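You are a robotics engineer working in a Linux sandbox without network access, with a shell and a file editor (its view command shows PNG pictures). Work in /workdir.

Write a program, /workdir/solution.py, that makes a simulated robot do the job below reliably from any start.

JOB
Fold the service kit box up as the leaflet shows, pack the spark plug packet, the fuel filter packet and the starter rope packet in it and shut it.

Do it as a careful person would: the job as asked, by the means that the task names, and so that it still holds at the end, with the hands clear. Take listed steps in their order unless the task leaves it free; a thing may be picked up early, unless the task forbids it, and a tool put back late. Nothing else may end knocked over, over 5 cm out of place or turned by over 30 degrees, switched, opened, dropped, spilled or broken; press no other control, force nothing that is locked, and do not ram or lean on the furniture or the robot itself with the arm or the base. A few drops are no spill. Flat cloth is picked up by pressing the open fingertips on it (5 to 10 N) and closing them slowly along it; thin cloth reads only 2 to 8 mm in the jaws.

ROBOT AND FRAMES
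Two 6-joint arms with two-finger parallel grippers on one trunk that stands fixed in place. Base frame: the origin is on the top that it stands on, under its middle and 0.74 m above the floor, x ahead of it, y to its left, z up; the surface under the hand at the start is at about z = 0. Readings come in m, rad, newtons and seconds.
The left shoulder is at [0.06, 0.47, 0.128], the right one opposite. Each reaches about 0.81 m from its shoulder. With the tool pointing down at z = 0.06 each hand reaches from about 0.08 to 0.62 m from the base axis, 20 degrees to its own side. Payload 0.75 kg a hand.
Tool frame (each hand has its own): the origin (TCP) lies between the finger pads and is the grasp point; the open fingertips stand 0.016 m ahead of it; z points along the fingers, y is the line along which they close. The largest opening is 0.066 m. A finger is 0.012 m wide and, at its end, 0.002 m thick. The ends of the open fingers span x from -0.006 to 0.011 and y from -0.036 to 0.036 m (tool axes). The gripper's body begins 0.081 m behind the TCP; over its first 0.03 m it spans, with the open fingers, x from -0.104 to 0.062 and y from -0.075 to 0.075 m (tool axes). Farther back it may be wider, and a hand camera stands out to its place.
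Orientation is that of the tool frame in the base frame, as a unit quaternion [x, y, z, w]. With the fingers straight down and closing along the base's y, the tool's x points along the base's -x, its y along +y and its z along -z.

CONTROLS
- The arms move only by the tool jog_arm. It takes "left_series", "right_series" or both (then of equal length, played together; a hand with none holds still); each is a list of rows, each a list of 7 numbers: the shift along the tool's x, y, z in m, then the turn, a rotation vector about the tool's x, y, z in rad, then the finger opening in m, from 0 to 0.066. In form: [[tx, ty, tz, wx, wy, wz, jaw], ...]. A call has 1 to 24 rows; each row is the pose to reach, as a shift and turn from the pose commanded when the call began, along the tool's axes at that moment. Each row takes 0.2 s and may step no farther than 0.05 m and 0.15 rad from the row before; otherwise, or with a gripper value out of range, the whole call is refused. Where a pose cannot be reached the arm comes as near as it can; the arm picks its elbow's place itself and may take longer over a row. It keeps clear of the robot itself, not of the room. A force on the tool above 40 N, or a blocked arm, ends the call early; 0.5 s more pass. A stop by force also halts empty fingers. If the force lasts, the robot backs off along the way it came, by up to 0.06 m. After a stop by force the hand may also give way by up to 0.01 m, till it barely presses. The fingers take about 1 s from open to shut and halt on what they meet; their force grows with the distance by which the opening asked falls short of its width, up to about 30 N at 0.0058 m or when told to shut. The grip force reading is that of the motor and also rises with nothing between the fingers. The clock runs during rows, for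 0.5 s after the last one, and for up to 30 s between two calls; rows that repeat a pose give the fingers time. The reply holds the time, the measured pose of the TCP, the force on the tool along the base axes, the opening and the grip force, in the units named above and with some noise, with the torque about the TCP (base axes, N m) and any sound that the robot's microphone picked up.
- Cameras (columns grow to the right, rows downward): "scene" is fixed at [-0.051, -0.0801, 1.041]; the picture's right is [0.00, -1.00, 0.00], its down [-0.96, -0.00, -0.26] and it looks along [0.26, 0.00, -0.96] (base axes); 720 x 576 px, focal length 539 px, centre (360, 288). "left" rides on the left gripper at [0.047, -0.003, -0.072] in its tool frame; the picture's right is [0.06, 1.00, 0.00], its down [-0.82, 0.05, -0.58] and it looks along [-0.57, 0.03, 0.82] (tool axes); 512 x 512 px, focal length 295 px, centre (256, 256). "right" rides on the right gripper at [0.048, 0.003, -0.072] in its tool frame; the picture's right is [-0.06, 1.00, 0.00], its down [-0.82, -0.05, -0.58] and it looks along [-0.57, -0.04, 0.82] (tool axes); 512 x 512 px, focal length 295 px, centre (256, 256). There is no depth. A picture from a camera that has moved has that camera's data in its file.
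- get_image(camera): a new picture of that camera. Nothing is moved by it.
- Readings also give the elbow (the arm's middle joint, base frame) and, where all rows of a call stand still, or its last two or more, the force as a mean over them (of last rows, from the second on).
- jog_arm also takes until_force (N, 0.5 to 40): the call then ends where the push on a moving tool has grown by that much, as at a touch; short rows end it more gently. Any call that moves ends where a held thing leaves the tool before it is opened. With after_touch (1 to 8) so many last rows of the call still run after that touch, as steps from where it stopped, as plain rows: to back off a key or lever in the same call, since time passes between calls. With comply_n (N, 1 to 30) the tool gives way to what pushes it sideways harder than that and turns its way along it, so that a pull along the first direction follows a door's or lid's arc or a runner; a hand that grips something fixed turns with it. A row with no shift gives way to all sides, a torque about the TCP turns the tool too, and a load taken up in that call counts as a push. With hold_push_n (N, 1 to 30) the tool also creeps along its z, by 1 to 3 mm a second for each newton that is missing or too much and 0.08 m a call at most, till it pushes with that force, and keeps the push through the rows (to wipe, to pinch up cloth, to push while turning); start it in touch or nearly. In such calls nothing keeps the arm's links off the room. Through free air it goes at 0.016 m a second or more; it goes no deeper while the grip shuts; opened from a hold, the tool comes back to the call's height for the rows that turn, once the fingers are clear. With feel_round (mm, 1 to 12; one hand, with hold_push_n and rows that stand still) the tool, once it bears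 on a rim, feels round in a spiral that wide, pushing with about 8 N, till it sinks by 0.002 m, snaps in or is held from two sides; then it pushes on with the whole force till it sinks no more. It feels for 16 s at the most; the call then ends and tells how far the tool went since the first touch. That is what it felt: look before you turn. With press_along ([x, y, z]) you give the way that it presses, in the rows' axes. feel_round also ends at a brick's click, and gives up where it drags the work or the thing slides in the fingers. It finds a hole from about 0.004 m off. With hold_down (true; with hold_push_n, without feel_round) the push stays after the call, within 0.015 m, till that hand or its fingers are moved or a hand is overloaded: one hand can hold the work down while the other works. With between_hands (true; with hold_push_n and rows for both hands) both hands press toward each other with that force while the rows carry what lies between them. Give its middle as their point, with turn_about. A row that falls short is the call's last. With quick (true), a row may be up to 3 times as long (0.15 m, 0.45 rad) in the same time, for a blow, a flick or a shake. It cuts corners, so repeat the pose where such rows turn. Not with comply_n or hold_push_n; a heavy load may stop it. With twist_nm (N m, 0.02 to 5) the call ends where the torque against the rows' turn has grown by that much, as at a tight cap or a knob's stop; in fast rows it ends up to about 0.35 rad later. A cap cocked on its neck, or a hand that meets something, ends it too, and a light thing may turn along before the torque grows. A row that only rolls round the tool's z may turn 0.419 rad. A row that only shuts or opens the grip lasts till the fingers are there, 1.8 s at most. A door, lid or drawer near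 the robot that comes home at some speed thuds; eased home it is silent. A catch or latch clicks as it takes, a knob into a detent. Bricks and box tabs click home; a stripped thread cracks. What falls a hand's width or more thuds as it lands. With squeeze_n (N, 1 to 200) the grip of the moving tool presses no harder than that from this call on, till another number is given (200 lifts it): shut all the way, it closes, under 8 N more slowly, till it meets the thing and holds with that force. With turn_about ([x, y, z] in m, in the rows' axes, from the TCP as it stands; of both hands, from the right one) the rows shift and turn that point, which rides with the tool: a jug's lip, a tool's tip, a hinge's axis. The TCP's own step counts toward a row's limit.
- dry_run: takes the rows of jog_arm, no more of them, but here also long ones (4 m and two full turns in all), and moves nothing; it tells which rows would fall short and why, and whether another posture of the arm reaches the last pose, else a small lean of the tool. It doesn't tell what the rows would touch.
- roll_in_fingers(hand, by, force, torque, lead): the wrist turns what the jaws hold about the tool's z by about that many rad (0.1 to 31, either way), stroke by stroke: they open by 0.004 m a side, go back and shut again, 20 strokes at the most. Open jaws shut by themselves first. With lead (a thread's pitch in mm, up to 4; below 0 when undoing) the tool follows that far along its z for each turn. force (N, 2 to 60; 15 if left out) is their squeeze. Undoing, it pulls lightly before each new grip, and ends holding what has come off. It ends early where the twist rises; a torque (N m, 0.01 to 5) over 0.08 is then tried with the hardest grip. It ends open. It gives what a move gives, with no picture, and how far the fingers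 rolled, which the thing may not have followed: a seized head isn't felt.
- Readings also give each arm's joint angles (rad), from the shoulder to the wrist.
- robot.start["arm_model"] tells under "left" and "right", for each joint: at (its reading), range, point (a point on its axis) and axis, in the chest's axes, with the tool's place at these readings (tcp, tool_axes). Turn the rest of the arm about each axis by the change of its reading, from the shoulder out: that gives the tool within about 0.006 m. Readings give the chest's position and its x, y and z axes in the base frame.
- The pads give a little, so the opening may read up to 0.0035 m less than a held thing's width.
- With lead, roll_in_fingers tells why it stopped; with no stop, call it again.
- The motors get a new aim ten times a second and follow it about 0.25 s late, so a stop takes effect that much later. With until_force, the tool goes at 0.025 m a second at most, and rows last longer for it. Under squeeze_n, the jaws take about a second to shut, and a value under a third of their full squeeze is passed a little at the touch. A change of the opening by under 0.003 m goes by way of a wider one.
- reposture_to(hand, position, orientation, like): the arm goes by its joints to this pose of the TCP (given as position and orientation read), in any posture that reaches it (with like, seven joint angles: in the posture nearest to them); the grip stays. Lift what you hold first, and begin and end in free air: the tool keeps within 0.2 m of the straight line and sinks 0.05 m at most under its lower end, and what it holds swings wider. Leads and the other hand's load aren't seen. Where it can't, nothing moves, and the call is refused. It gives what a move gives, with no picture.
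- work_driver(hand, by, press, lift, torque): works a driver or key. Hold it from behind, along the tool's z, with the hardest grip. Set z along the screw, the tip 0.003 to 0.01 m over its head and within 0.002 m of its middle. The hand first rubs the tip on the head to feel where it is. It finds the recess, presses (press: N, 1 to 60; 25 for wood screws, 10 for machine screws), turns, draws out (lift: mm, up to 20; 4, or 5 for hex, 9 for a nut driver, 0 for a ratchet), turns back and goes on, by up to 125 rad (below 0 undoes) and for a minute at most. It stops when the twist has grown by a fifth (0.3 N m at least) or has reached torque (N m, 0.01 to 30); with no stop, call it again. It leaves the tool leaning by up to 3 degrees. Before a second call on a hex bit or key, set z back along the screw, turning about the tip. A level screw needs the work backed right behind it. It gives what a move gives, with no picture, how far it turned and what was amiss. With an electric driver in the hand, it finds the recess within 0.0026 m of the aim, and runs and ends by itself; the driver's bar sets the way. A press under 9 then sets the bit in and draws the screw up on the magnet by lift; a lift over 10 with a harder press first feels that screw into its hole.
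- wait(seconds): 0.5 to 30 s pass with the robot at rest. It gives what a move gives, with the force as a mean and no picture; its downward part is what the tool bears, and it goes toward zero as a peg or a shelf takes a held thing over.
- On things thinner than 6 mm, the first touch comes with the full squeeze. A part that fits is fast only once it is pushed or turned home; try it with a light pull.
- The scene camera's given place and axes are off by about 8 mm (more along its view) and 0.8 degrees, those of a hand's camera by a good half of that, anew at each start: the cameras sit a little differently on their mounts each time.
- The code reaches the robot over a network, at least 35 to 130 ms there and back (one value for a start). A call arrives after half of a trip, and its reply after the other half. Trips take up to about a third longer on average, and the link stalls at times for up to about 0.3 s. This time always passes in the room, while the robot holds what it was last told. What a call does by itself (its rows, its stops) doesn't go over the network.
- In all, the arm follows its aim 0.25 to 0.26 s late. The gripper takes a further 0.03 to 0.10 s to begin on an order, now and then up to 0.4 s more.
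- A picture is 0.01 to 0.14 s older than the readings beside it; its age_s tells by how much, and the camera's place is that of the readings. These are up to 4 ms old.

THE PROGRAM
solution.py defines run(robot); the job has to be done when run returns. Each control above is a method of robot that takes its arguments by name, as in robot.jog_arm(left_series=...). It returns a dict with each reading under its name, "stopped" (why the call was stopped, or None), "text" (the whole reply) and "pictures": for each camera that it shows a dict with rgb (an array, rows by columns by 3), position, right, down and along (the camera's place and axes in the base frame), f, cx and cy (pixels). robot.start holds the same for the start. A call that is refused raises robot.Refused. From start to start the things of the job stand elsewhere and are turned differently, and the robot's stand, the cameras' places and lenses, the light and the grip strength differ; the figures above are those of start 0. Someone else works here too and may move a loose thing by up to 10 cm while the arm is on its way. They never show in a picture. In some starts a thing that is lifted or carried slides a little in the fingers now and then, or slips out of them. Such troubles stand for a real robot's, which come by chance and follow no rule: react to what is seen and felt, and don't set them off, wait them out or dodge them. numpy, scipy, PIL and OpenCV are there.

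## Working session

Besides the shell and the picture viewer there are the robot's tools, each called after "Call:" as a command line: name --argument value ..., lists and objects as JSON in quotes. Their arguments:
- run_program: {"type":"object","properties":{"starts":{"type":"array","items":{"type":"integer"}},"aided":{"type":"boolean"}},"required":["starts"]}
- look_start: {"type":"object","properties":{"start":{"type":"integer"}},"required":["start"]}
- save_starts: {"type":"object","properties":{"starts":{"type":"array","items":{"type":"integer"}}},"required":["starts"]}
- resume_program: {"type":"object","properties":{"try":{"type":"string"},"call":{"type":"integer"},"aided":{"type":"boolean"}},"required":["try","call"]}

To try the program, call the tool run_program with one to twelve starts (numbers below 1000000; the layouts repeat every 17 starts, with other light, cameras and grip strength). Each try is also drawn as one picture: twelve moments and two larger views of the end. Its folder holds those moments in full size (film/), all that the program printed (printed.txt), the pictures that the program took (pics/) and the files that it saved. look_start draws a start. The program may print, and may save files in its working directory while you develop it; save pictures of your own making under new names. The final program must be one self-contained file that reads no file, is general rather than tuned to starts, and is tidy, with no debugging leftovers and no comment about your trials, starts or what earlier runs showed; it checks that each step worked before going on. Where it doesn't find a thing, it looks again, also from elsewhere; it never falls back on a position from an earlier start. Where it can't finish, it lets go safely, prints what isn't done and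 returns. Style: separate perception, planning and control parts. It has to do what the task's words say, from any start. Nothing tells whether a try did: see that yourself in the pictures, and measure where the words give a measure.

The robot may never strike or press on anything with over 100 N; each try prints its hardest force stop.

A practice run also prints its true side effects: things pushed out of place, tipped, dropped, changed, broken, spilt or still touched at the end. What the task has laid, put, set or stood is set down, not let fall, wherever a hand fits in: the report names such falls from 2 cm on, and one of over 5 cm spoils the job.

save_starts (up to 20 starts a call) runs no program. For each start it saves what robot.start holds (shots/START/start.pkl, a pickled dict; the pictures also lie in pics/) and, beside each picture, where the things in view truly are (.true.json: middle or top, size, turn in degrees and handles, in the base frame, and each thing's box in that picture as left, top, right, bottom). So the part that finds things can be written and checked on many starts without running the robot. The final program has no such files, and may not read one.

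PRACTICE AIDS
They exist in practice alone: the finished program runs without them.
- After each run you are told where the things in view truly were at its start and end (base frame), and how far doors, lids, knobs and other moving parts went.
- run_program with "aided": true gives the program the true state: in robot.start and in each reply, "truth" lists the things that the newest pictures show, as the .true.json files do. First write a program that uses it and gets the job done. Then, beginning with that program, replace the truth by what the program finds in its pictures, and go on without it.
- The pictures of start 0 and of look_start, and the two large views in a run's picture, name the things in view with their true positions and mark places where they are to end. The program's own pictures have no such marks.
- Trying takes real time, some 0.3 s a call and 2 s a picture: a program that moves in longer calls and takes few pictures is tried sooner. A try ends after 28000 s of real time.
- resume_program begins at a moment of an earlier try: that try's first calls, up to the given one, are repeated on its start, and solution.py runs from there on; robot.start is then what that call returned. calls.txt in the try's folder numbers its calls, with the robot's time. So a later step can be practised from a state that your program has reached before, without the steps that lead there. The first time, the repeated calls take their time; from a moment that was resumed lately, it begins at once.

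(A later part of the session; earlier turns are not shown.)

```bash
cd /workdir && wc -l src/*.py
```

```text
   438 src/10_geometry.py
   422 src/20_perception.py
   137 src/25_things.py
   417 src/30_strokes.py
   374 src/40_planner.py
   201 src/50_servo.py
   612 src/60_job.py
  2601 total
```

```bash
cd /workdir && cat src/10_geometry.py src/30_strokes.py
```

```text
import contextlib
import copy
import functools
import itertools
import re
from collections import Counter, namedtuple

import cv2
import numpy as np
from scipy.optimize import least_squares
from scipy.sparse import csgraph, csr_matrix
from scipy.spatial.distance import cdist
from scipy.spatial.transform import Rotation

# ======================================================================================
# Geometry: poses (4 x 4 matrices), the arms and the carton
# ======================================================================================

EX, EY, EZ = np.eye(3)
HANDS = ("left", "right")
OTHER = {"left": "right", "right": "left"}
DEG = np.pi / 180


def unit(v):
    v = np.asarray(v, float)
    return v / np.maximum(np.linalg.norm(v, axis=-1, keepdims=True), 1e-12)


def rotation(vector):
    angle = max(float(np.dot(vector, vector)) ** 0.5, 1e-12)
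    x, y, z = np.divide(vector, angle)
    K = np.array([[0, -z, y], [z, 0, -x], [-y, x, 0]])
    return np.eye(3) + np.sin(angle) * K + (1 - np.cos(angle)) * K @ K


def rotation_vector(matrix):
    return Rotation.from_matrix(matrix).as_rotvec()


def pose(position=(0, 0, 0), axes=np.eye(3)):
    T = np.eye(4)
    T[:3, :3], T[:3, 3] = axes, position
    return T


def inverse(T):
    return pose(-T[:3, :3].T @ T[:3, 3], T[:3, :3].T)


def transform(T, points):
    return np.asarray(points, float) @ T[:3, :3].T + T[:3, 3]


def _about(axis, angle):
    c, s = np.cos(angle), np.sin(angle)
    i, j = (axis + 1) % 3, (axis + 2) % 3
    R = np.zeros(np.shape(angle) + (3, 3))
    R[..., axis, axis] = 1
    R[..., i, i] = R[..., j, j] = c
    R[..., j, i], R[..., i, j] = s, -s
    return R


def table_pose(x, y, yaw):
    T = np.zeros(np.shape(yaw) + (4, 4))
    T[..., :3, :3], T[..., 0, 3], T[..., 1, 3], T[..., 3, 3] = _about(2, yaw), x, y, 1
    return T


def table_place(T):
    return np.array([T[0, 3], T[1, 3], np.arctan2(T[1, 0], T[0, 0])])


def raised(T, height):
    return pose(height * EZ) @ T


def withdrawn(T, distance):
    return T @ pose(-distance * EZ)


def tool_axes(pointing, closing):
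    """Tool orientation from the way the fingers point and the line along which they close."""
    z = unit(pointing)
    y = unit(closing - z * (z @ closing))
    return np.column_stack([np.cross(y, z), y, z])


def blend(A, B, t):
    turn = rotation_vector(A[:3, :3].T @ B[:3, :3])
    return pose(A[:3, 3] + t * (B[:3, 3] - A[:3, 3]), A[:3, :3] @ rotation(t * turn))


def wrap(angle):
    return (angle + np.pi) % (2 * np.pi) - np.pi


# ---- arms ----------------------------------------------------------------------------

SHOULDER = {"left": np.array([0.06, 0.47, 0.128]), "right": np.array([0.06, -0.47, 0.128])}
SENSE = {"left": -1.0, "right": 1.0}
UPPER_ARM, FOREARM, HAND_LENGTH, ELBOW_SET = 0.3059, 0.3, 0.2, 0.1962
JOINT_LOW = np.array([-2.9, -1.7, 0.35, -2.0, 0.3, -2.95])
JOINT_HIGH = np.array([2.9, 1.14, 3.0, 2.0, 2.1, 2.95])
JOINT_STIFFNESS = np.array([155, 260, 230, 55, 62, 30.0])      # N m per rad
JOINT_FRICTION = np.array([0.15, 2.6, 2.0, 0.1, 0.2, 0.05])     # N m, as it shows in the force reading
JAW_OPEN = 0.066
TIP = np.array([0.0035, 0.0, 0.0155])      # middle of the shut fingertips in the tool frame
NO_FORCE = np.zeros(3)

Waypoint = namedtuple("Waypoint", "pose jaw force", defaults=(None, NO_FORCE))


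def arm_chain(hand, q):
    """Tool poses, elbows and wrists for joint angles q (..., 6)."""
    q, s = np.asarray(q, float), SENSE[hand]
    waist = _about(2, s * q[..., 0])
    elbow = SHOULDER[hand] + UPPER_ARM * (waist @ _about(1, q[..., 1] + ELBOW_SET))[..., 2]
    forearm = waist @ _about(1, q[..., 1] + q[..., 2])
    wrist = elbow + FOREARM * forearm[..., 2]
    R = forearm @ _about(2, s * q[..., 3]) @ _about(1, q[..., 4]) @ _about(2, s * q[..., 5])
    T = np.zeros(q.shape[:-1] + (4, 4))
    T[..., :3, :3], T[..., :3, 3], T[..., 3, 3] = R, wrist + HAND_LENGTH * R[..., 2], 1
    return T, elbow, wrist


def forward(hand, q):
    return arm_chain(hand, q)[0]


def solve_joints(hand, T):
    """Joint angles (elbow up, wrist bent forward) for tool poses T (..., 4, 4); a pose out of
    reach gives the stretched arm, which lies outside the joint limits."""
    s, R = SENSE[hand], T[..., :3, :3]
    d = T[..., :3, 3] - HAND_LENGTH * R[..., 2] - SHOULDER[hand]
    yaw = np.arctan2(d[..., 1], d[..., 0])
    cos = np.clip(((d * d).sum(-1) - UPPER_ARM ** 2 - FOREARM ** 2) / (2 * UPPER_ARM * FOREARM), -1, 1)
    bend = np.arccos(cos)
    lift = (np.arctan2(np.hypot(d[..., 0], d[..., 1]), d[..., 2])
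            - np.arctan2(FOREARM * np.sin(bend), UPPER_ARM + FOREARM * cos))
    M = np.swapaxes(_about(2, yaw) @ _about(1, lift + bend), -1, -2) @ R
    return np.stack([s * yaw, lift - ELBOW_SET, bend + ELBOW_SET, s * np.arctan2(M[..., 1, 2], M[..., 0, 2]),
                     np.arccos(np.clip(M[..., 2, 2], -1, 1)), s * np.arctan2(M[..., 2, 1], -M[..., 2, 0])], -1)


def joint_margin(q):
    return np.minimum(q - JOINT_LOW, JOINT_HIGH - q).min(-1)


def joint_axes(hand, q):
    """Direction of each joint's axis and a point on it."""
    (T, elbow, wrist), s = arm_chain(hand, q), SENSE[hand]
    waist = _about(2, s * q[0])
    forearm = waist @ _about(1, q[1] + q[2])
    axes = [s * EZ, waist[:, 1], waist[:, 1], s * forearm[:, 2], (forearm @ _about(2, s * q[3]))[:, 1], s * T[:3, 2]]
    return np.array(axes), np.array([SHOULDER[hand], SHOULDER[hand], elbow, wrist, wrist, wrist])


def gravity_torque(hand, q):
    (T, elbow, wrist), (axes, points) = arm_chain(hand, q), joint_axes(hand, q)
    links = [(0.8, 0.35 * SHOULDER[hand] + 0.65 * elbow, 2), (0.75, 0.4 * elbow + 0.6 * wrist, 3),
             (0.65, wrist + T[:3, :3] @ [-0.01, 0, 0.085], 6)]
    torque = np.zeros(6)
    for mass, centre, n in links:
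        torque[:n] += (np.cross(centre - points[:n], -9.81 * mass * EZ) * axes[:n]).sum(1)
    return torque


def joint_yield(hand, q, force):
    """How far the joints give way when the fingertips exert force."""
    axes, points = joint_axes(hand, q)
    return np.cross(axes, transform(forward(hand, q), TIP) - points) @ force / JOINT_STIFFNESS


def bracing(force):
    """The force of the hand that holds the carton down while the other exerts force; the table's friction helps it."""
    return np.r_[-0.6 * force[:2], -16.0 - 0.6 * max(force[2], 0)]


def friction_force(hand, q, heading):
    """What the joints' friction adds to the force that the arm believes it exerts."""
    axes, points = joint_axes(hand, q)
    return np.linalg.solve(np.hstack([np.cross(axes, forward(hand, q)[:3, 3] - points), axes]), JOINT_FRICTION * heading)[:3]


def push_reading(hand, q, force):
    """About what the arm reads while it builds up force against the friction of its shoulder and elbow; q is (..., 6)."""
    T, elbow, wrist = arm_chain(hand, q)
    axis = unit(np.cross(EZ, wrist - SHOULDER[hand]))
    a, b = (JOINT_FRICTION[j] * np.sign((np.cross(axis, T[..., :3, 3] - joint) * force).sum(-1, keepdims=True))
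            for j, joint in ((1, SHOULDER[hand]), (2, elbow)))
    friction = (a * (wrist - elbow) - b * (wrist - SHOULDER[hand])) / (UPPER_ARM * FOREARM * np.sin(q[..., 2:3] - ELBOW_SET) + 1e-6)
    return np.linalg.norm(force + friction, axis=-1)


def fingertip(side, jaw):
    """Middle of one fingertip's inner edge in the tool frame; side 0 gives the point between both."""
    return TIP + side * jaw / 2 * EY


def tool_at(point, axes, tool_point=TIP):
    """The tool pose that puts tool_point on point."""
    return pose(np.asarray(point, float) - axes @ tool_point, axes)


# Balls that enclose the robot: x, y, z in the tool frame and radius, in mm.
_FINGER = np.array([(3.5, 2, 10, 5.5), (3.5, 3.5, 0, 8), (3.5, 6, -15, 11), (3.5, 9, -34, 15), (3.5, 13, -55, 19),
                    (0, 21, -72, 20)])
_PALM = np.array([(0, y, -93, 29) for y in (-50, -25, 0, 25, 50)]
                 + [(47, 0, -72, 22), (-82, 0, -108, 31), (-48, 0, -112, 28), (0, 0, -130, 36), (0, 0, -168, 36), (0, 0, -200, 40)])
GRIPPER_BALLS = np.vstack([np.stack([_FINGER, _FINGER * [1, -1, 1, 1]], 1).reshape(-1, 4), _PALM]) / 1000
JAW_TRAVEL = np.outer([0.5, -0.5] * len(_FINGER) + [0] * len(_PALM), EY)
ABOVE_TIPS, ABOVE_FINGERS = slice(4, None), slice(2 * len(_FINGER), None)


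def balls_of(centres, radius):
    return np.concatenate([centres, np.broadcast_to(radius, np.shape(centres)[:-1])[..., None]], -1)


def gripper_balls(T, jaw):
    local = GRIPPER_BALLS[:, :3] + np.asarray(jaw, float)[..., None, None] * JAW_TRAVEL
    return balls_of(local @ np.swapaxes(T[..., :3, :3], -1, -2) + T[..., None, :3, 3], GRIPPER_BALLS[:, 3])


def arm_balls(hand, q, jaw):
    T, elbow, wrist = arm_chain(hand, q)
    links = [wrist + t * (elbow - wrist) for t in (0.17, 0.34, 0.5, 0.67, 0.84, 1)]
    links += [elbow + t * (SHOULDER[hand] - elbow) for t in (0.2, 0.4)]
    return np.concatenate([gripper_balls(T, jaw), balls_of(np.stack(links, -2), 0.045)], -2)


def gap_between(balls, others):
    """Least gap between each group of balls (..., n, 4) and the others (m, 4)."""
    others = np.reshape(others, (-1, 4))
    if not len(others):
        return np.ones(balls.shape[:-2])
    parts = np.array_split(balls.reshape(-1, 4), 1 + balls.size * len(others) // 4000000)
    gaps = np.concatenate([(cdist(part[:, :3], others[:, :3]) - others[:, 3]).min(1) - part[:, 3] for part in parts])
    return gaps.reshape(balls.shape[:-1]).min(-1)


# ---- carton --------------------------------------------------------------------------
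# Carton frame: origin on the table under the middle of the floor, x across, y towards the lid.

CARD = 0.003
HALF_WIDTH, HALF_DEPTH, RIM = 0.0965, 0.0616, 0.050
EAR_HINGE, WING_HINGE, LID_HINGE, FLAP_HINGE = 0.0584, 0.092, 0.1085, 0.2216

Panel = namedtuple("Panel", "parent hinge outward outline cut")


def _panel(parent, hinge, outward, corners, creases, mirror=1):
    """corners run anticlockwise, in mm on the flat blank; creases numbers the sides that are not cut."""
    outline = np.array(corners, float) * [mirror, 1] / 1000
    cut = [(outline[i], outline[(i + 1) % len(outline)])[::mirror] for i in range(len(outline)) if i not in creases]
    return Panel(parent, np.array([hinge[0] * mirror, hinge[1], CARD / 2]),
                 np.array([outward[0] * mirror, outward[1], 0.0]), outline[::mirror], cut)


def _both_halves(corners):
    return corners + [(-x, y) for x, y in corners[::-1]]


def _blank():
    floor = _panel(None, (0, 0), (0, 1), _both_halves([(96.5, -61.6), (96.5, 61.6)]), range(4))
    for x0, x1 in ((0.035, 0.0715), (-0.0715, -0.035)):
        slot = np.array([(x0, -0.0528), (x1, -0.0528), (x1, -0.0571), (x0, -0.0571)])
        floor.cut.extend(zip(slot, np.roll(slot, -1, 0)))
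    panels = {
        "floor": floor,
        "front wall": _panel("floor", (0, -HALF_DEPTH), (0, -1), _both_halves([(98.2, -109.2), (98.2, -61.6)]), (1, 3)),
        "wall top": _panel("front wall", (0, -0.1087), (0, -1), _both_halves([(93.9, -115.6), (94.3, -109.2)]), (1, 3)),
        "inner wall": _panel("wall top", (0, -0.1156), (0, -1), _both_halves(
            [(36.2, -160.8), (37.2, -163.8), (69.4, -163.8), (70.4, -160.8), (91.2, -160.8), (93.9, -115.6)]), (5,)),
        "back wall": _panel("floor", (0, HALF_DEPTH), (0, 1), _both_halves([(96.9, 61.6), (96.9, 108.5)]), (1, 3)),
        "lid": _panel("back wall", (0, LID_HINGE), (0, 1), _both_halves([(93, 108.5), (93, 222.5)]), range(4)),
        "flap": _panel("lid", (0, FLAP_HINGE), (0, 1), _both_halves([(87.5, 222.5), (75.9, 261.8)]), (3,)),
    }
    for name, s in (("left", -1), ("right", 1)):
        side = name + " side"
        panels[side] = _panel("floor", (HALF_WIDTH, 0), (1, 0),
                              [(96.5, -58.4), (143.9, -58.4), (143.9, 58.4), (96.5, 58.4)], (0, 2, 3), s)
        panels[name + " front ear"] = _panel(
            side, (0.121, -EAR_HINGE), (0, -1),
            [(99.9, -58.4), (99.9, -118.3), (131.9, -118.3), (142, -98.2), (142, -58.4)], (4,), s)
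        panels[name + " back ear"] = _panel(
            side, (0.121, EAR_HINGE), (0, 1), [(99.9, 58.4), (142, 58.4), (142, 93.3), (132, 113.4), (99.9, 113.4)], (0,), s)
        panels[name + " wing"] = _panel(
            "lid", (WING_HINGE, 0.165), (1, 0), [(93, 115.5), (102.5, 117.7), (114.8, 129.4), (123.8, 143.3),
                                                 (131.5, 158.6), (131.5, 200.9), (93, 216)], (6,), s)
    return panels


PANELS = _blank()
FLAT = {name: 0.0 for name in PANELS}
HINGE_AXES = {name: np.cross(panel.outward, EZ) for name, panel in PANELS.items()}


def crease_turn(name, angle):
    """What a fold by angle (any shape) does to a panel, seen from its parent."""
    axis, hinge, T = np.abs(HINGE_AXES[name]).argmax(), PANELS[name].hinge, np.zeros(np.shape(angle) + (4, 4))
    T[..., :3, :3] = _about(axis, angle * HINGE_AXES[name][axis])
    T[..., :3, 3], T[..., 3, 3] = hinge - T[..., :3, :3] @ hinge, 1
    return T


def panel_pose(angles, name):
    """The pose that takes a panel's points from the flat blank to their folded places."""
    return panel_pose(angles, PANELS[name].parent) @ crease_turn(name, angles[name]) if PANELS[name].parent else np.eye(4)


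def panel_poses(angles):
    poses = {"floor": np.eye(4)}
    for name, panel in list(PANELS.items())[1:]:
        poses[name] = poses[panel.parent] @ crease_turn(name, angles[name])
    return poses


def family(name):
    """A panel and all that hang on it."""
    return {name}.union(*(family(child) for child, panel in PANELS.items() if panel.parent == name))


NUMBERS = {name: number for number, name in enumerate(PANELS)}
CARRIES = np.array([[part in family(name) and name != "floor" for part in PANELS] for name in PANELS])


def folded(name, fold):
    """The angles that make up a fold. The narrow wall top and the inner wall go together, under the latter's name;
    the lower of their creases takes the fold first."""
    if name != "inner wall":
        return {name: fold}
    lower = min(max(fold / 2, fold - 20 * DEG), 90 * DEG)
    return {"wall top": lower, "inner wall": fold - lower}


def fold_of(angles, name):
    return sum(angles[part] for part in folded(name, 0))


ROLLED = {"front wall": 89.5 * DEG, "wall top": 86 * DEG, "inner wall": 93 * DEG}


def is_rolled(angles):
    """Whether the front stands as it only does with its tabs in their slots."""
    return angles["front wall"] > 80 * DEG and fold_of(angles, "inner wall") > 155 * DEG


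def tucked(wall, slope):
    """The folds of a lid that slopes up by so much from level, with its flap's edge against the inner wall."""
    ridge = HALF_DEPTH + (LID_HINGE - HALF_DEPTH) * np.cos(wall) - (FLAP_HINGE - LID_HINGE) * np.cos(slope)
    return {"back wall": wall, "lid": np.pi - slope - wall, "flap": slope + np.arccos(np.clip((ridge + 0.0517) / 0.0402, -1, 1))}


def lid_slope(angles):
    return np.pi - angles["back wall"] - angles["lid"]


def inside_outline(outline, points):
    """Which of the points (..., 2) lie in the polygon."""
< truncated lines 362-618 >
...aning(EY, 0, roll, tilt)
    T = tool_at([x, -0.057, RIM + 0.001 + tip_drop(axes)], axes)
    return {"hover": [Waypoint(raised(T, 0.06), JAW_OPEN)],
            "reach": [Waypoint(raised(T, 0.02), 0.0), Waypoint(raised(T, 0.004), 0.0)],
            "work": [Waypoint(T, 0.0, -push * EZ) for push in (0, 6, 12, 17, 22, 26, 26, 26)],
            "leave": [Waypoint(T, 0.0), Waypoint(raised(T, 0.05), 0.04)]}


def shut_stroke(angles, x, roll, tilt):
    """Bring the lid over with the outer finger, tuck the flap in with the inner one, and press the lid down."""
    ridge, rest = np.array([x, FLAP_HINGE, -0.002]), angles["flap"] / DEG

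    def waypoint(point, lean, jaw, force):
        axes = leaning(-EY, lean, roll, tilt)
        return Waypoint(tool_at(point + tip_drop(axes) * EZ, axes, fingertip(-roll, jaw)), jaw, force)

    def pushing(wall, lid, lean, away=0.0):
        folds = {"back wall": wall * DEG, "lid": lid * DEG}
        point, crease = behind(angles, folds, "lid", ridge, 0.026, lean), "back wall" if wall < 90 else "lid"
        return waypoint(point + away * EY, lean, JAW_OPEN, 0.6 * folding_force({**angles, **folds, crease: angles[crease]}, {crease: folds[crease]}, point))

    def straddling(wall, lid, flap, back, down, push=0.0, slack=0.0):
        """One fingertip on the lid, back mm from the ridge, and one on the flap, down mm from it."""
        shape = {**angles, "back wall": wall * DEG, "lid": lid * DEG, "flap": flap * DEG}
        outer = transform(panel_pose(shape, "lid"), ridge - back / 1000 * EY)
        inner = transform(panel_pose(shape, "flap"), ridge * [1, 1, 0] + down / 1000 * EY)
        force = 0.6 * folding_force({**shape, "lid": 0.0}, {"lid": lid * DEG}, outer) + push * EY
        span = inner - outer
        return waypoint(outer, np.arctan2(span[2], -span[1]), min(np.linalg.norm(span) + slack, JAW_OPEN), force)

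    wall, lid = angles["back wall"] / DEG, min(angles["lid"] / DEG + 6, 45)
    lean = 20 * DEG
    near, down = pushing(wall, angles["lid"] / DEG, lean, 0.022), waypoint(np.array([x, -0.022, RIM + 0.001]), 4 * DEG, 0.05, NO_FORCE)
    return {"hover": [Waypoint(withdrawn(near.pose, 0.085), JAW_OPEN)],
            "reach": [near._replace(force=NO_FORCE)],
            "work": [pushing(a, lid, lean) for a in np.linspace(wall, 91, 7)] + [pushing(91, a, lean) for a in np.linspace(lid, 50, 6)[1:]],
            "tuck": ([straddling(90 - 6 * t, 50 + 12 * t, rest + t * (106 - rest), 26 + 12 * t, 26 + 5 * t, 4 * t) for t in np.linspace(0, 1, 5)]
                     + [straddling(84, 70, 107, 38, 30, 4), straddling(84, 76, 106, 38, 28, 4), straddling(85, 79, 102, 38, 21, 3)]),
            "home": [straddling(86, 82, 98, 38, 15, 2), straddling(87, 85, 90, 36, 7, 0, 0.008), down._replace(force=-4 * EZ)],
            "leave": [down, Waypoint(raised(down.pose, 0.02), JAW_OPEN), Waypoint(raised(down.pose, 0.09), JAW_OPEN)]}


def pointing_down(bearing, lean, quarter_turns):
    return rotation(bearing * DEG * EZ) @ rotation((180 + lean) * DEG * EY) @ rotation(quarter_turns * np.pi / 2 * EZ)


def flat_holds(xs, ys):
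    """Ways to press the fingertips on level card, at a grid of points given in mm."""
    holds = []
    for lean, spacing in ((0, 360), (22, 45), (38, 30), (52, 30)):
        for bearing, roll in itertools.product(range(0, 360, spacing), range(4)):
            axes = pointing_down(bearing, lean, roll)
            corner = TIP - np.sign(axes[2].round(2)) * [0.005, 0.002, 0]
            holds += [Hold(tool_at([x / 1000, y / 1000, CARD], axes, corner), lean / 400, 0.004) for x in xs for y in ys]
    return holds


def wall_holds():
    """Ways to press the fingertips on an end of the front wall, with their edge level across its top."""
    holds = []
    for s, turn, lean, roll in itertools.product((-1, 1), (-20, 0, 20, 38), (35, 48, 60), (1, -1)):
        inward = rotation(-s * turn * DEG * EZ) @ (-s * EX)
        point = np.array([s * 0.086, -0.0575, RIM]) + 0.002 * rotation(np.cross(inward, EZ) * lean * DEG) @ inward
        holds.append(Hold(tool_at(point, leaning(inward, lean * DEG, roll, 0)), lean / 600 + abs(turn) / 300, 0.004))
    return holds


def _flap_site(name):
    """Hinge point, length, places along the edge to work at, and hold points for a panel that starts on the table."""
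    if name == "inner wall":
        return np.array([0, -0.112, 0]), 0.0488, (0, -0.022, 0.022), flat_holds((-45, 0, 45), (-10, 25))
    hinge, s = PANELS[name].hinge, PANELS[name].outward[0]
    if name.endswith("wing"):
        return hinge + 0.015 * EY, 0.0395, (0,), flat_holds((0, -35 * s, -65 * s), (140, 190))
    return hinge, 0.0474, (0, -0.03, 0.03), flat_holds((-10 * s, -45 * s), (-35, 0, 35))


def lift_step(angles, name):
    hinge, length, places, holds = _flap_site(name)
    end = (29 if name == "inner wall" else 40) * DEG       # bent farther now, the inner wall's upper crease would later take all of the roll
    folds = front_angles(0, end / DEG) if name == "inner wall" else {name: end}
    strokes = [Stroke(lift_stroke(name, hinge + along * HINGE_AXES[name], length, end, lean * DEG, roll), abs(along) + (lean - 5) / 100)
               for along in places for roll in (1, -1) for lean in (5,)]
    return Step("lift", name, strokes, holds, [angles, {**angles, **folds}, at_rest(angles, folds)], family(name) | set(folds))


def fold_step(angles, name):
    (hinge, length, places, holds), out = _flap_site(name), PANELS[name].outward
    if name == "inner wall":
        wall, rolled = angles["front wall"] / DEG, (angles["wall top"] + angles["inner wall"]) / DEG
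        schedule = [front_angles(max(wall, a), max(rolled, b)) for a, b in
                    [(0, 0)] + [(a, 22) for a in range(10, 91, 10)] + [(91, b) for b in (36, 50, 64, 78, 92, 102)]]
    else:
        first, *others = (146, 132, 146, 156, 134, 150, 158, 164) if name.endswith("side") else (170,)
        schedule = [{name: a} for a in np.r_[np.linspace(angles[name], first * DEG, 13), np.array(others) * DEG]]
    edge = hinge * [1, 1, 0] + length * out
    strokes = [Stroke(fold_stroke(angles, name, edge + along * HINGE_AXES[name], schedule, lean * DEG, roll, tilt * DEG),
                      cost + abs(along) + (lean - 32) / 200)
               for along in places for lean in (32, 45) for roll in (1, -1) for tilt, cost in TILTS[:3]]
    shapes = [{**angles, **folds} for folds in schedule[::3]] + [at_rest(angles, schedule[-1])]
    if name.endswith("side"):      # the floor sets the ears back
        shapes[-1].update({ear: -35 * DEG for ear in family(name) - {name}})
    return Step("fold", name, strokes, holds, shapes, family(name) | set(schedule[0]))


def ear_step(angles, name):
    s, side = PANELS[PANELS[name].parent].outward[0], PANELS[name].parent
    holds = flat_holds((-10 * s, -45 * s), (-30, 0, 30)) + flat_holds((-50, 0, 50), [88, 140, 190] + [-135, -88] * int(angles["front wall"] < 3 * DEG))
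    strokes = [Stroke(ear_stroke(angles, name, roll, tilt * DEG), cost) for roll in (1, -1) for tilt, cost in TILTS]
    shapes = [{**angles, name: a} for a in np.r_[np.linspace(angles[name], 165 * DEG, 6), 84 * DEG]]
    return Step("pinch", name, strokes, holds, shapes, {name, side})


def raise_step(angles, name):
    end = 86 * DEG
    strokes = [Stroke(raise_stroke(angles, side + " wing", end, slant * DEG, roll), (43 - slant) / 300)
               for side in SIDES for slant in (43, 15, -10) for roll in (1, -1)]
    shapes = [{**angles, name: a} for a in np.r_[np.linspace(angles[name], end, 6), rest_after(end)]]
    return Step("pinch", name, strokes, flat_holds((-40, -15, 15, 40), (0, 15, 30)), shapes, family(name))


def flap_step(angles, name):
    strokes = [Stroke(flap_stroke(angles, x, lead * DEG, roll, tilt * DEG), cost + abs(x) + lead / 200)
               for x in (0, -0.025, 0.025) for lead in (0, 15, 28) for roll in (1, -1) for tilt, cost in TILTS]
    shapes = [{**angles, name: a} for a in np.r_[np.linspace(angles[name], 102 * DEG, 6), rest_after(102 * DEG)]]
    return Step("pinch", name, strokes, [], shapes, {name})


def roll_step(angles, name):
    strokes = [Stroke(roll_stroke(angles, x, roll, tilt * DEG), cost + abs(x))
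               for x in (0, -0.015, 0.015) for roll in (1, -1) for tilt, cost in TILTS]
    shapes = [angles] + [{**angles, **front_angles(wall, rolled)} for wall, rolled in ((66, 72), (88, 92), (88, 140), (90, 180))]
    shapes.append({**angles, **front_angles(90, 180), **{part: 88 * DEG for part in PANELS if part.endswith(("side", "front ear"))}})
    return Step("roll", name, strokes, flat_holds((-50, -20, 20, 50), (10, 25)), shapes,
                set(FRONT) | {"left front ear", "right front ear"})


def latch_step(angles, name):
    strokes = [Stroke(latch_stroke(x, roll, tilt * DEG), cost + abs(x)) for x in (0, -0.04, 0.04) for roll in (1, -1) for tilt, cost in TILTS]
    return Step("latch", name, strokes, flat_holds((-50, -20, 20, 50), (10, 25, 140)), [angles, {**angles, **front_angles(90, 180)}],
                set(FRONT) | {"left front ear", "right front ear"})


def shut_step(angles, name):
    strokes = [Stroke(shut_stroke(angles, x, roll, tilt * DEG), cost + abs(x))
               for x in (0, -0.025, 0.025) for roll in (1, -1) for tilt, cost in TILTS]
    shapes = [angles, {**angles, "back wall": angles["back wall"] / 2 + 45 * DEG}]
    shapes += [{**angles, "back wall": 90 * DEG, "lid": max(a * DEG, angles["lid"])} for a in (0, 22, 45, 90)]
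    shapes[-1:-1] = [{**shapes[-1], "lid": 62 * DEG}]
    shapes[-1]["flap"] = 88 * DEG
    return Step("shut", name, strokes, wall_holds(), shapes, family("back wall"))


Handle = namedtuple("Handle", "hover grip pinch cost")


def handles(angles):
    """Ways to slide the carton: both fingertips pressed on a small flat panel, or a pinch on a side wall."""
    found, lid_flat = [], angles["back wall"] + angles["lid"] < 3 * DEG
    for side, s in SIDES.items():
        spots = [((0.107, -0.087), 0), ((0.107, 0.086), 0)] if abs(angles[side + " side"]) < 3 * DEG else []
        spots += [((0.122, 0.177), 0.3)] if lid_flat and angles[side + " wing"] < 3 * DEG else []
        for ((x, y), cost), roll, (tilt, extra) in itertools.product(spots, (1, -1), TILTS):
            axes = leaning(EY, 0, roll, tilt * DEG)
            T = tool_at([s * x, y, CARD + tip_drop(axes)], axes)
            found.append(Handle(Waypoint(raised(T, 0.04), JAW_OPEN), Waypoint(T, 0.044, -14 * EZ), False, cost + extra))
        for y, roll, (tilt, extra) in itertools.product((0, -0.025, 0.025) * int(angles[side + " side"] > 55 * DEG), (1, -1), TILTS):
            wall = panel_pose(angles, side + " side")
            axes = tool_axes(rotation(EZ * tilt * DEG) @ (-s * EX), roll * EZ)
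            hover, grip = (wall @ tool_at([s * (HALF_WIDTH + height), y, CARD / 2], axes) for height in (0.08, 0.025))
            found.append(Handle(Waypoint(hover, 0.045), Waypoint(grip, 0.03), True, extra + 4 * abs(y)))
    return found


def grasps(size):
    """Tool poses that take a packet, in its own frame, each with the width between the pads and a cost."""
    poses, widths, costs = [], [], []
    for closing, width, extra in ((EY, size[1], 0), (EX, size[0], 0.25))[:1 + (size[0] < 0.058)]:
        for roll, lean, (skew, cost) in itertools.product((1, -1), (0, 16, -16, 32, -32, 46, -46), ((0, 0), (14, 0.3), (-14, 0.3))):
            axes = rotation(skew * DEG * EZ) @ leaning(closing, 0, roll, lean * DEG)
            poses.append(tool_at([0, 0, 0.004 + tip_drop(axes) - 0.007 * axes[2, 2]], axes, TIP - 0.007 * EZ))
            widths.append(width)
            costs.append(extra + cost + abs(lean) / 150)
    return np.array(poses), np.array(widths), np.array(costs)


def slots(name):
    """Poses for a packet in the carton, and their costs: side by side, and clear of the front, where the flap swings in."""
    best = {"starter rope": -0.006, "fuel filter": 0.048, "spark plug": -0.056}[name]
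    places = np.array([(x, 0.005, yaw) for x in (best, best - 0.006, best + 0.006, -0.056, -0.028, 0, 0.028, 0.056) for yaw in (np.pi / 2, -np.pi / 2)])
    return pose(CARD * EZ) @ table_pose(*places.T), np.minimum(10 * np.abs(places[:, 0] - best), 0.5)


def in_carton(packet):
    """Whether a packet, placed in the carton's frame, lies on the floor and out of the way of the wings and the flap."""
    x, y, _ = transform(table_pose(*packet.place), cuboid_corners(packet.size)).T
    return np.abs(x).max() < 0.084 and y.min() > -0.044 and y.max() < 0.058


def next_moves(angles, tries, latched):
    """The steps, as maker and panel, of which any may come next; none once the carton is ready to be packed.
    tries counts the steps made so far, and latched tells that the front's tabs are home."""
    degrees = {name: fold_of(angles, name) / DEG for name in PANELS}
    front_ears, back_ears = ([side + end for side in SIDES] for end in (" front ear", " back ear"))

    def creasing(names, good, bearable):
        return [(lift_step if degrees[name] < 5 else fold_step, name) for name in names
                if degrees[name] < (good if tries[fold_step, name] < 3 else bearable)]

    def turning_in(names, good, bearable):
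        return [(ear_step, name) for name in names if degrees[name] < (good if tries[ear_step, name] < 2 + 2 * latched else bearable)]

    wall, rolled = degrees["front wall"], degrees["inner wall"]
    if is_rolled(angles):
        if not latched and tries[latch_step, "inner wall"] < 3:
            return [(latch_step, "inner wall")]
        if degrees["back wall"] < 25:
            return turning_in(back_ears, 83, 77) + creasing([side + " wing" for side in SIDES], 86, 80) or [(raise_step, "back wall")]
        return [(flap_step, "flap")] * bool(degrees["flap"] < (40 if tries[flap_step, "flap"] < 3 else 30))
    sides = [side + " side" for side in SIDES if max(degrees[side + " front ear"], degrees[side + " back ear"]) < 40]
    return (creasing(sides, 83, 74) or turning_in(front_ears + back_ears, 76 if wall < 20 else 60, 60)
            or [(lift_step if wall + rolled < 5 else fold_step if min(wall, rolled) < 25 else roll_step, "inner wall")])


def scans_after(step):
    """The panels to measure after a step, parents first, each with the range in which its fold may lie."""
    ranges = {step.panel: (-50 if step.panel.endswith("ear") else -3, 100 if step.panel in ("back wall", "lid") else 115)}
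    if step.panel == "inner wall":
        ranges = {"front wall": (-3, 97), "wall top": (0, 99), "inner wall": (-3, 125)}
    if step.panel == "flap":
        ranges = {"back wall": (15, 55), "lid": (-12, 25), "flap": (-3, 90)}
    if step.kind == "shut":
        ranges = {"back wall": (20, 96), "lid": (-3, 100), "flap": (20, 110)}
    if step.kind == "fold" and step.panel.endswith("side"):
        ranges.update({ear: (-60, 25) for ear in sorted(family(step.panel) - {step.panel})})
    return {name: np.array(limits) * DEG for name, limits in ranges.items()}
```

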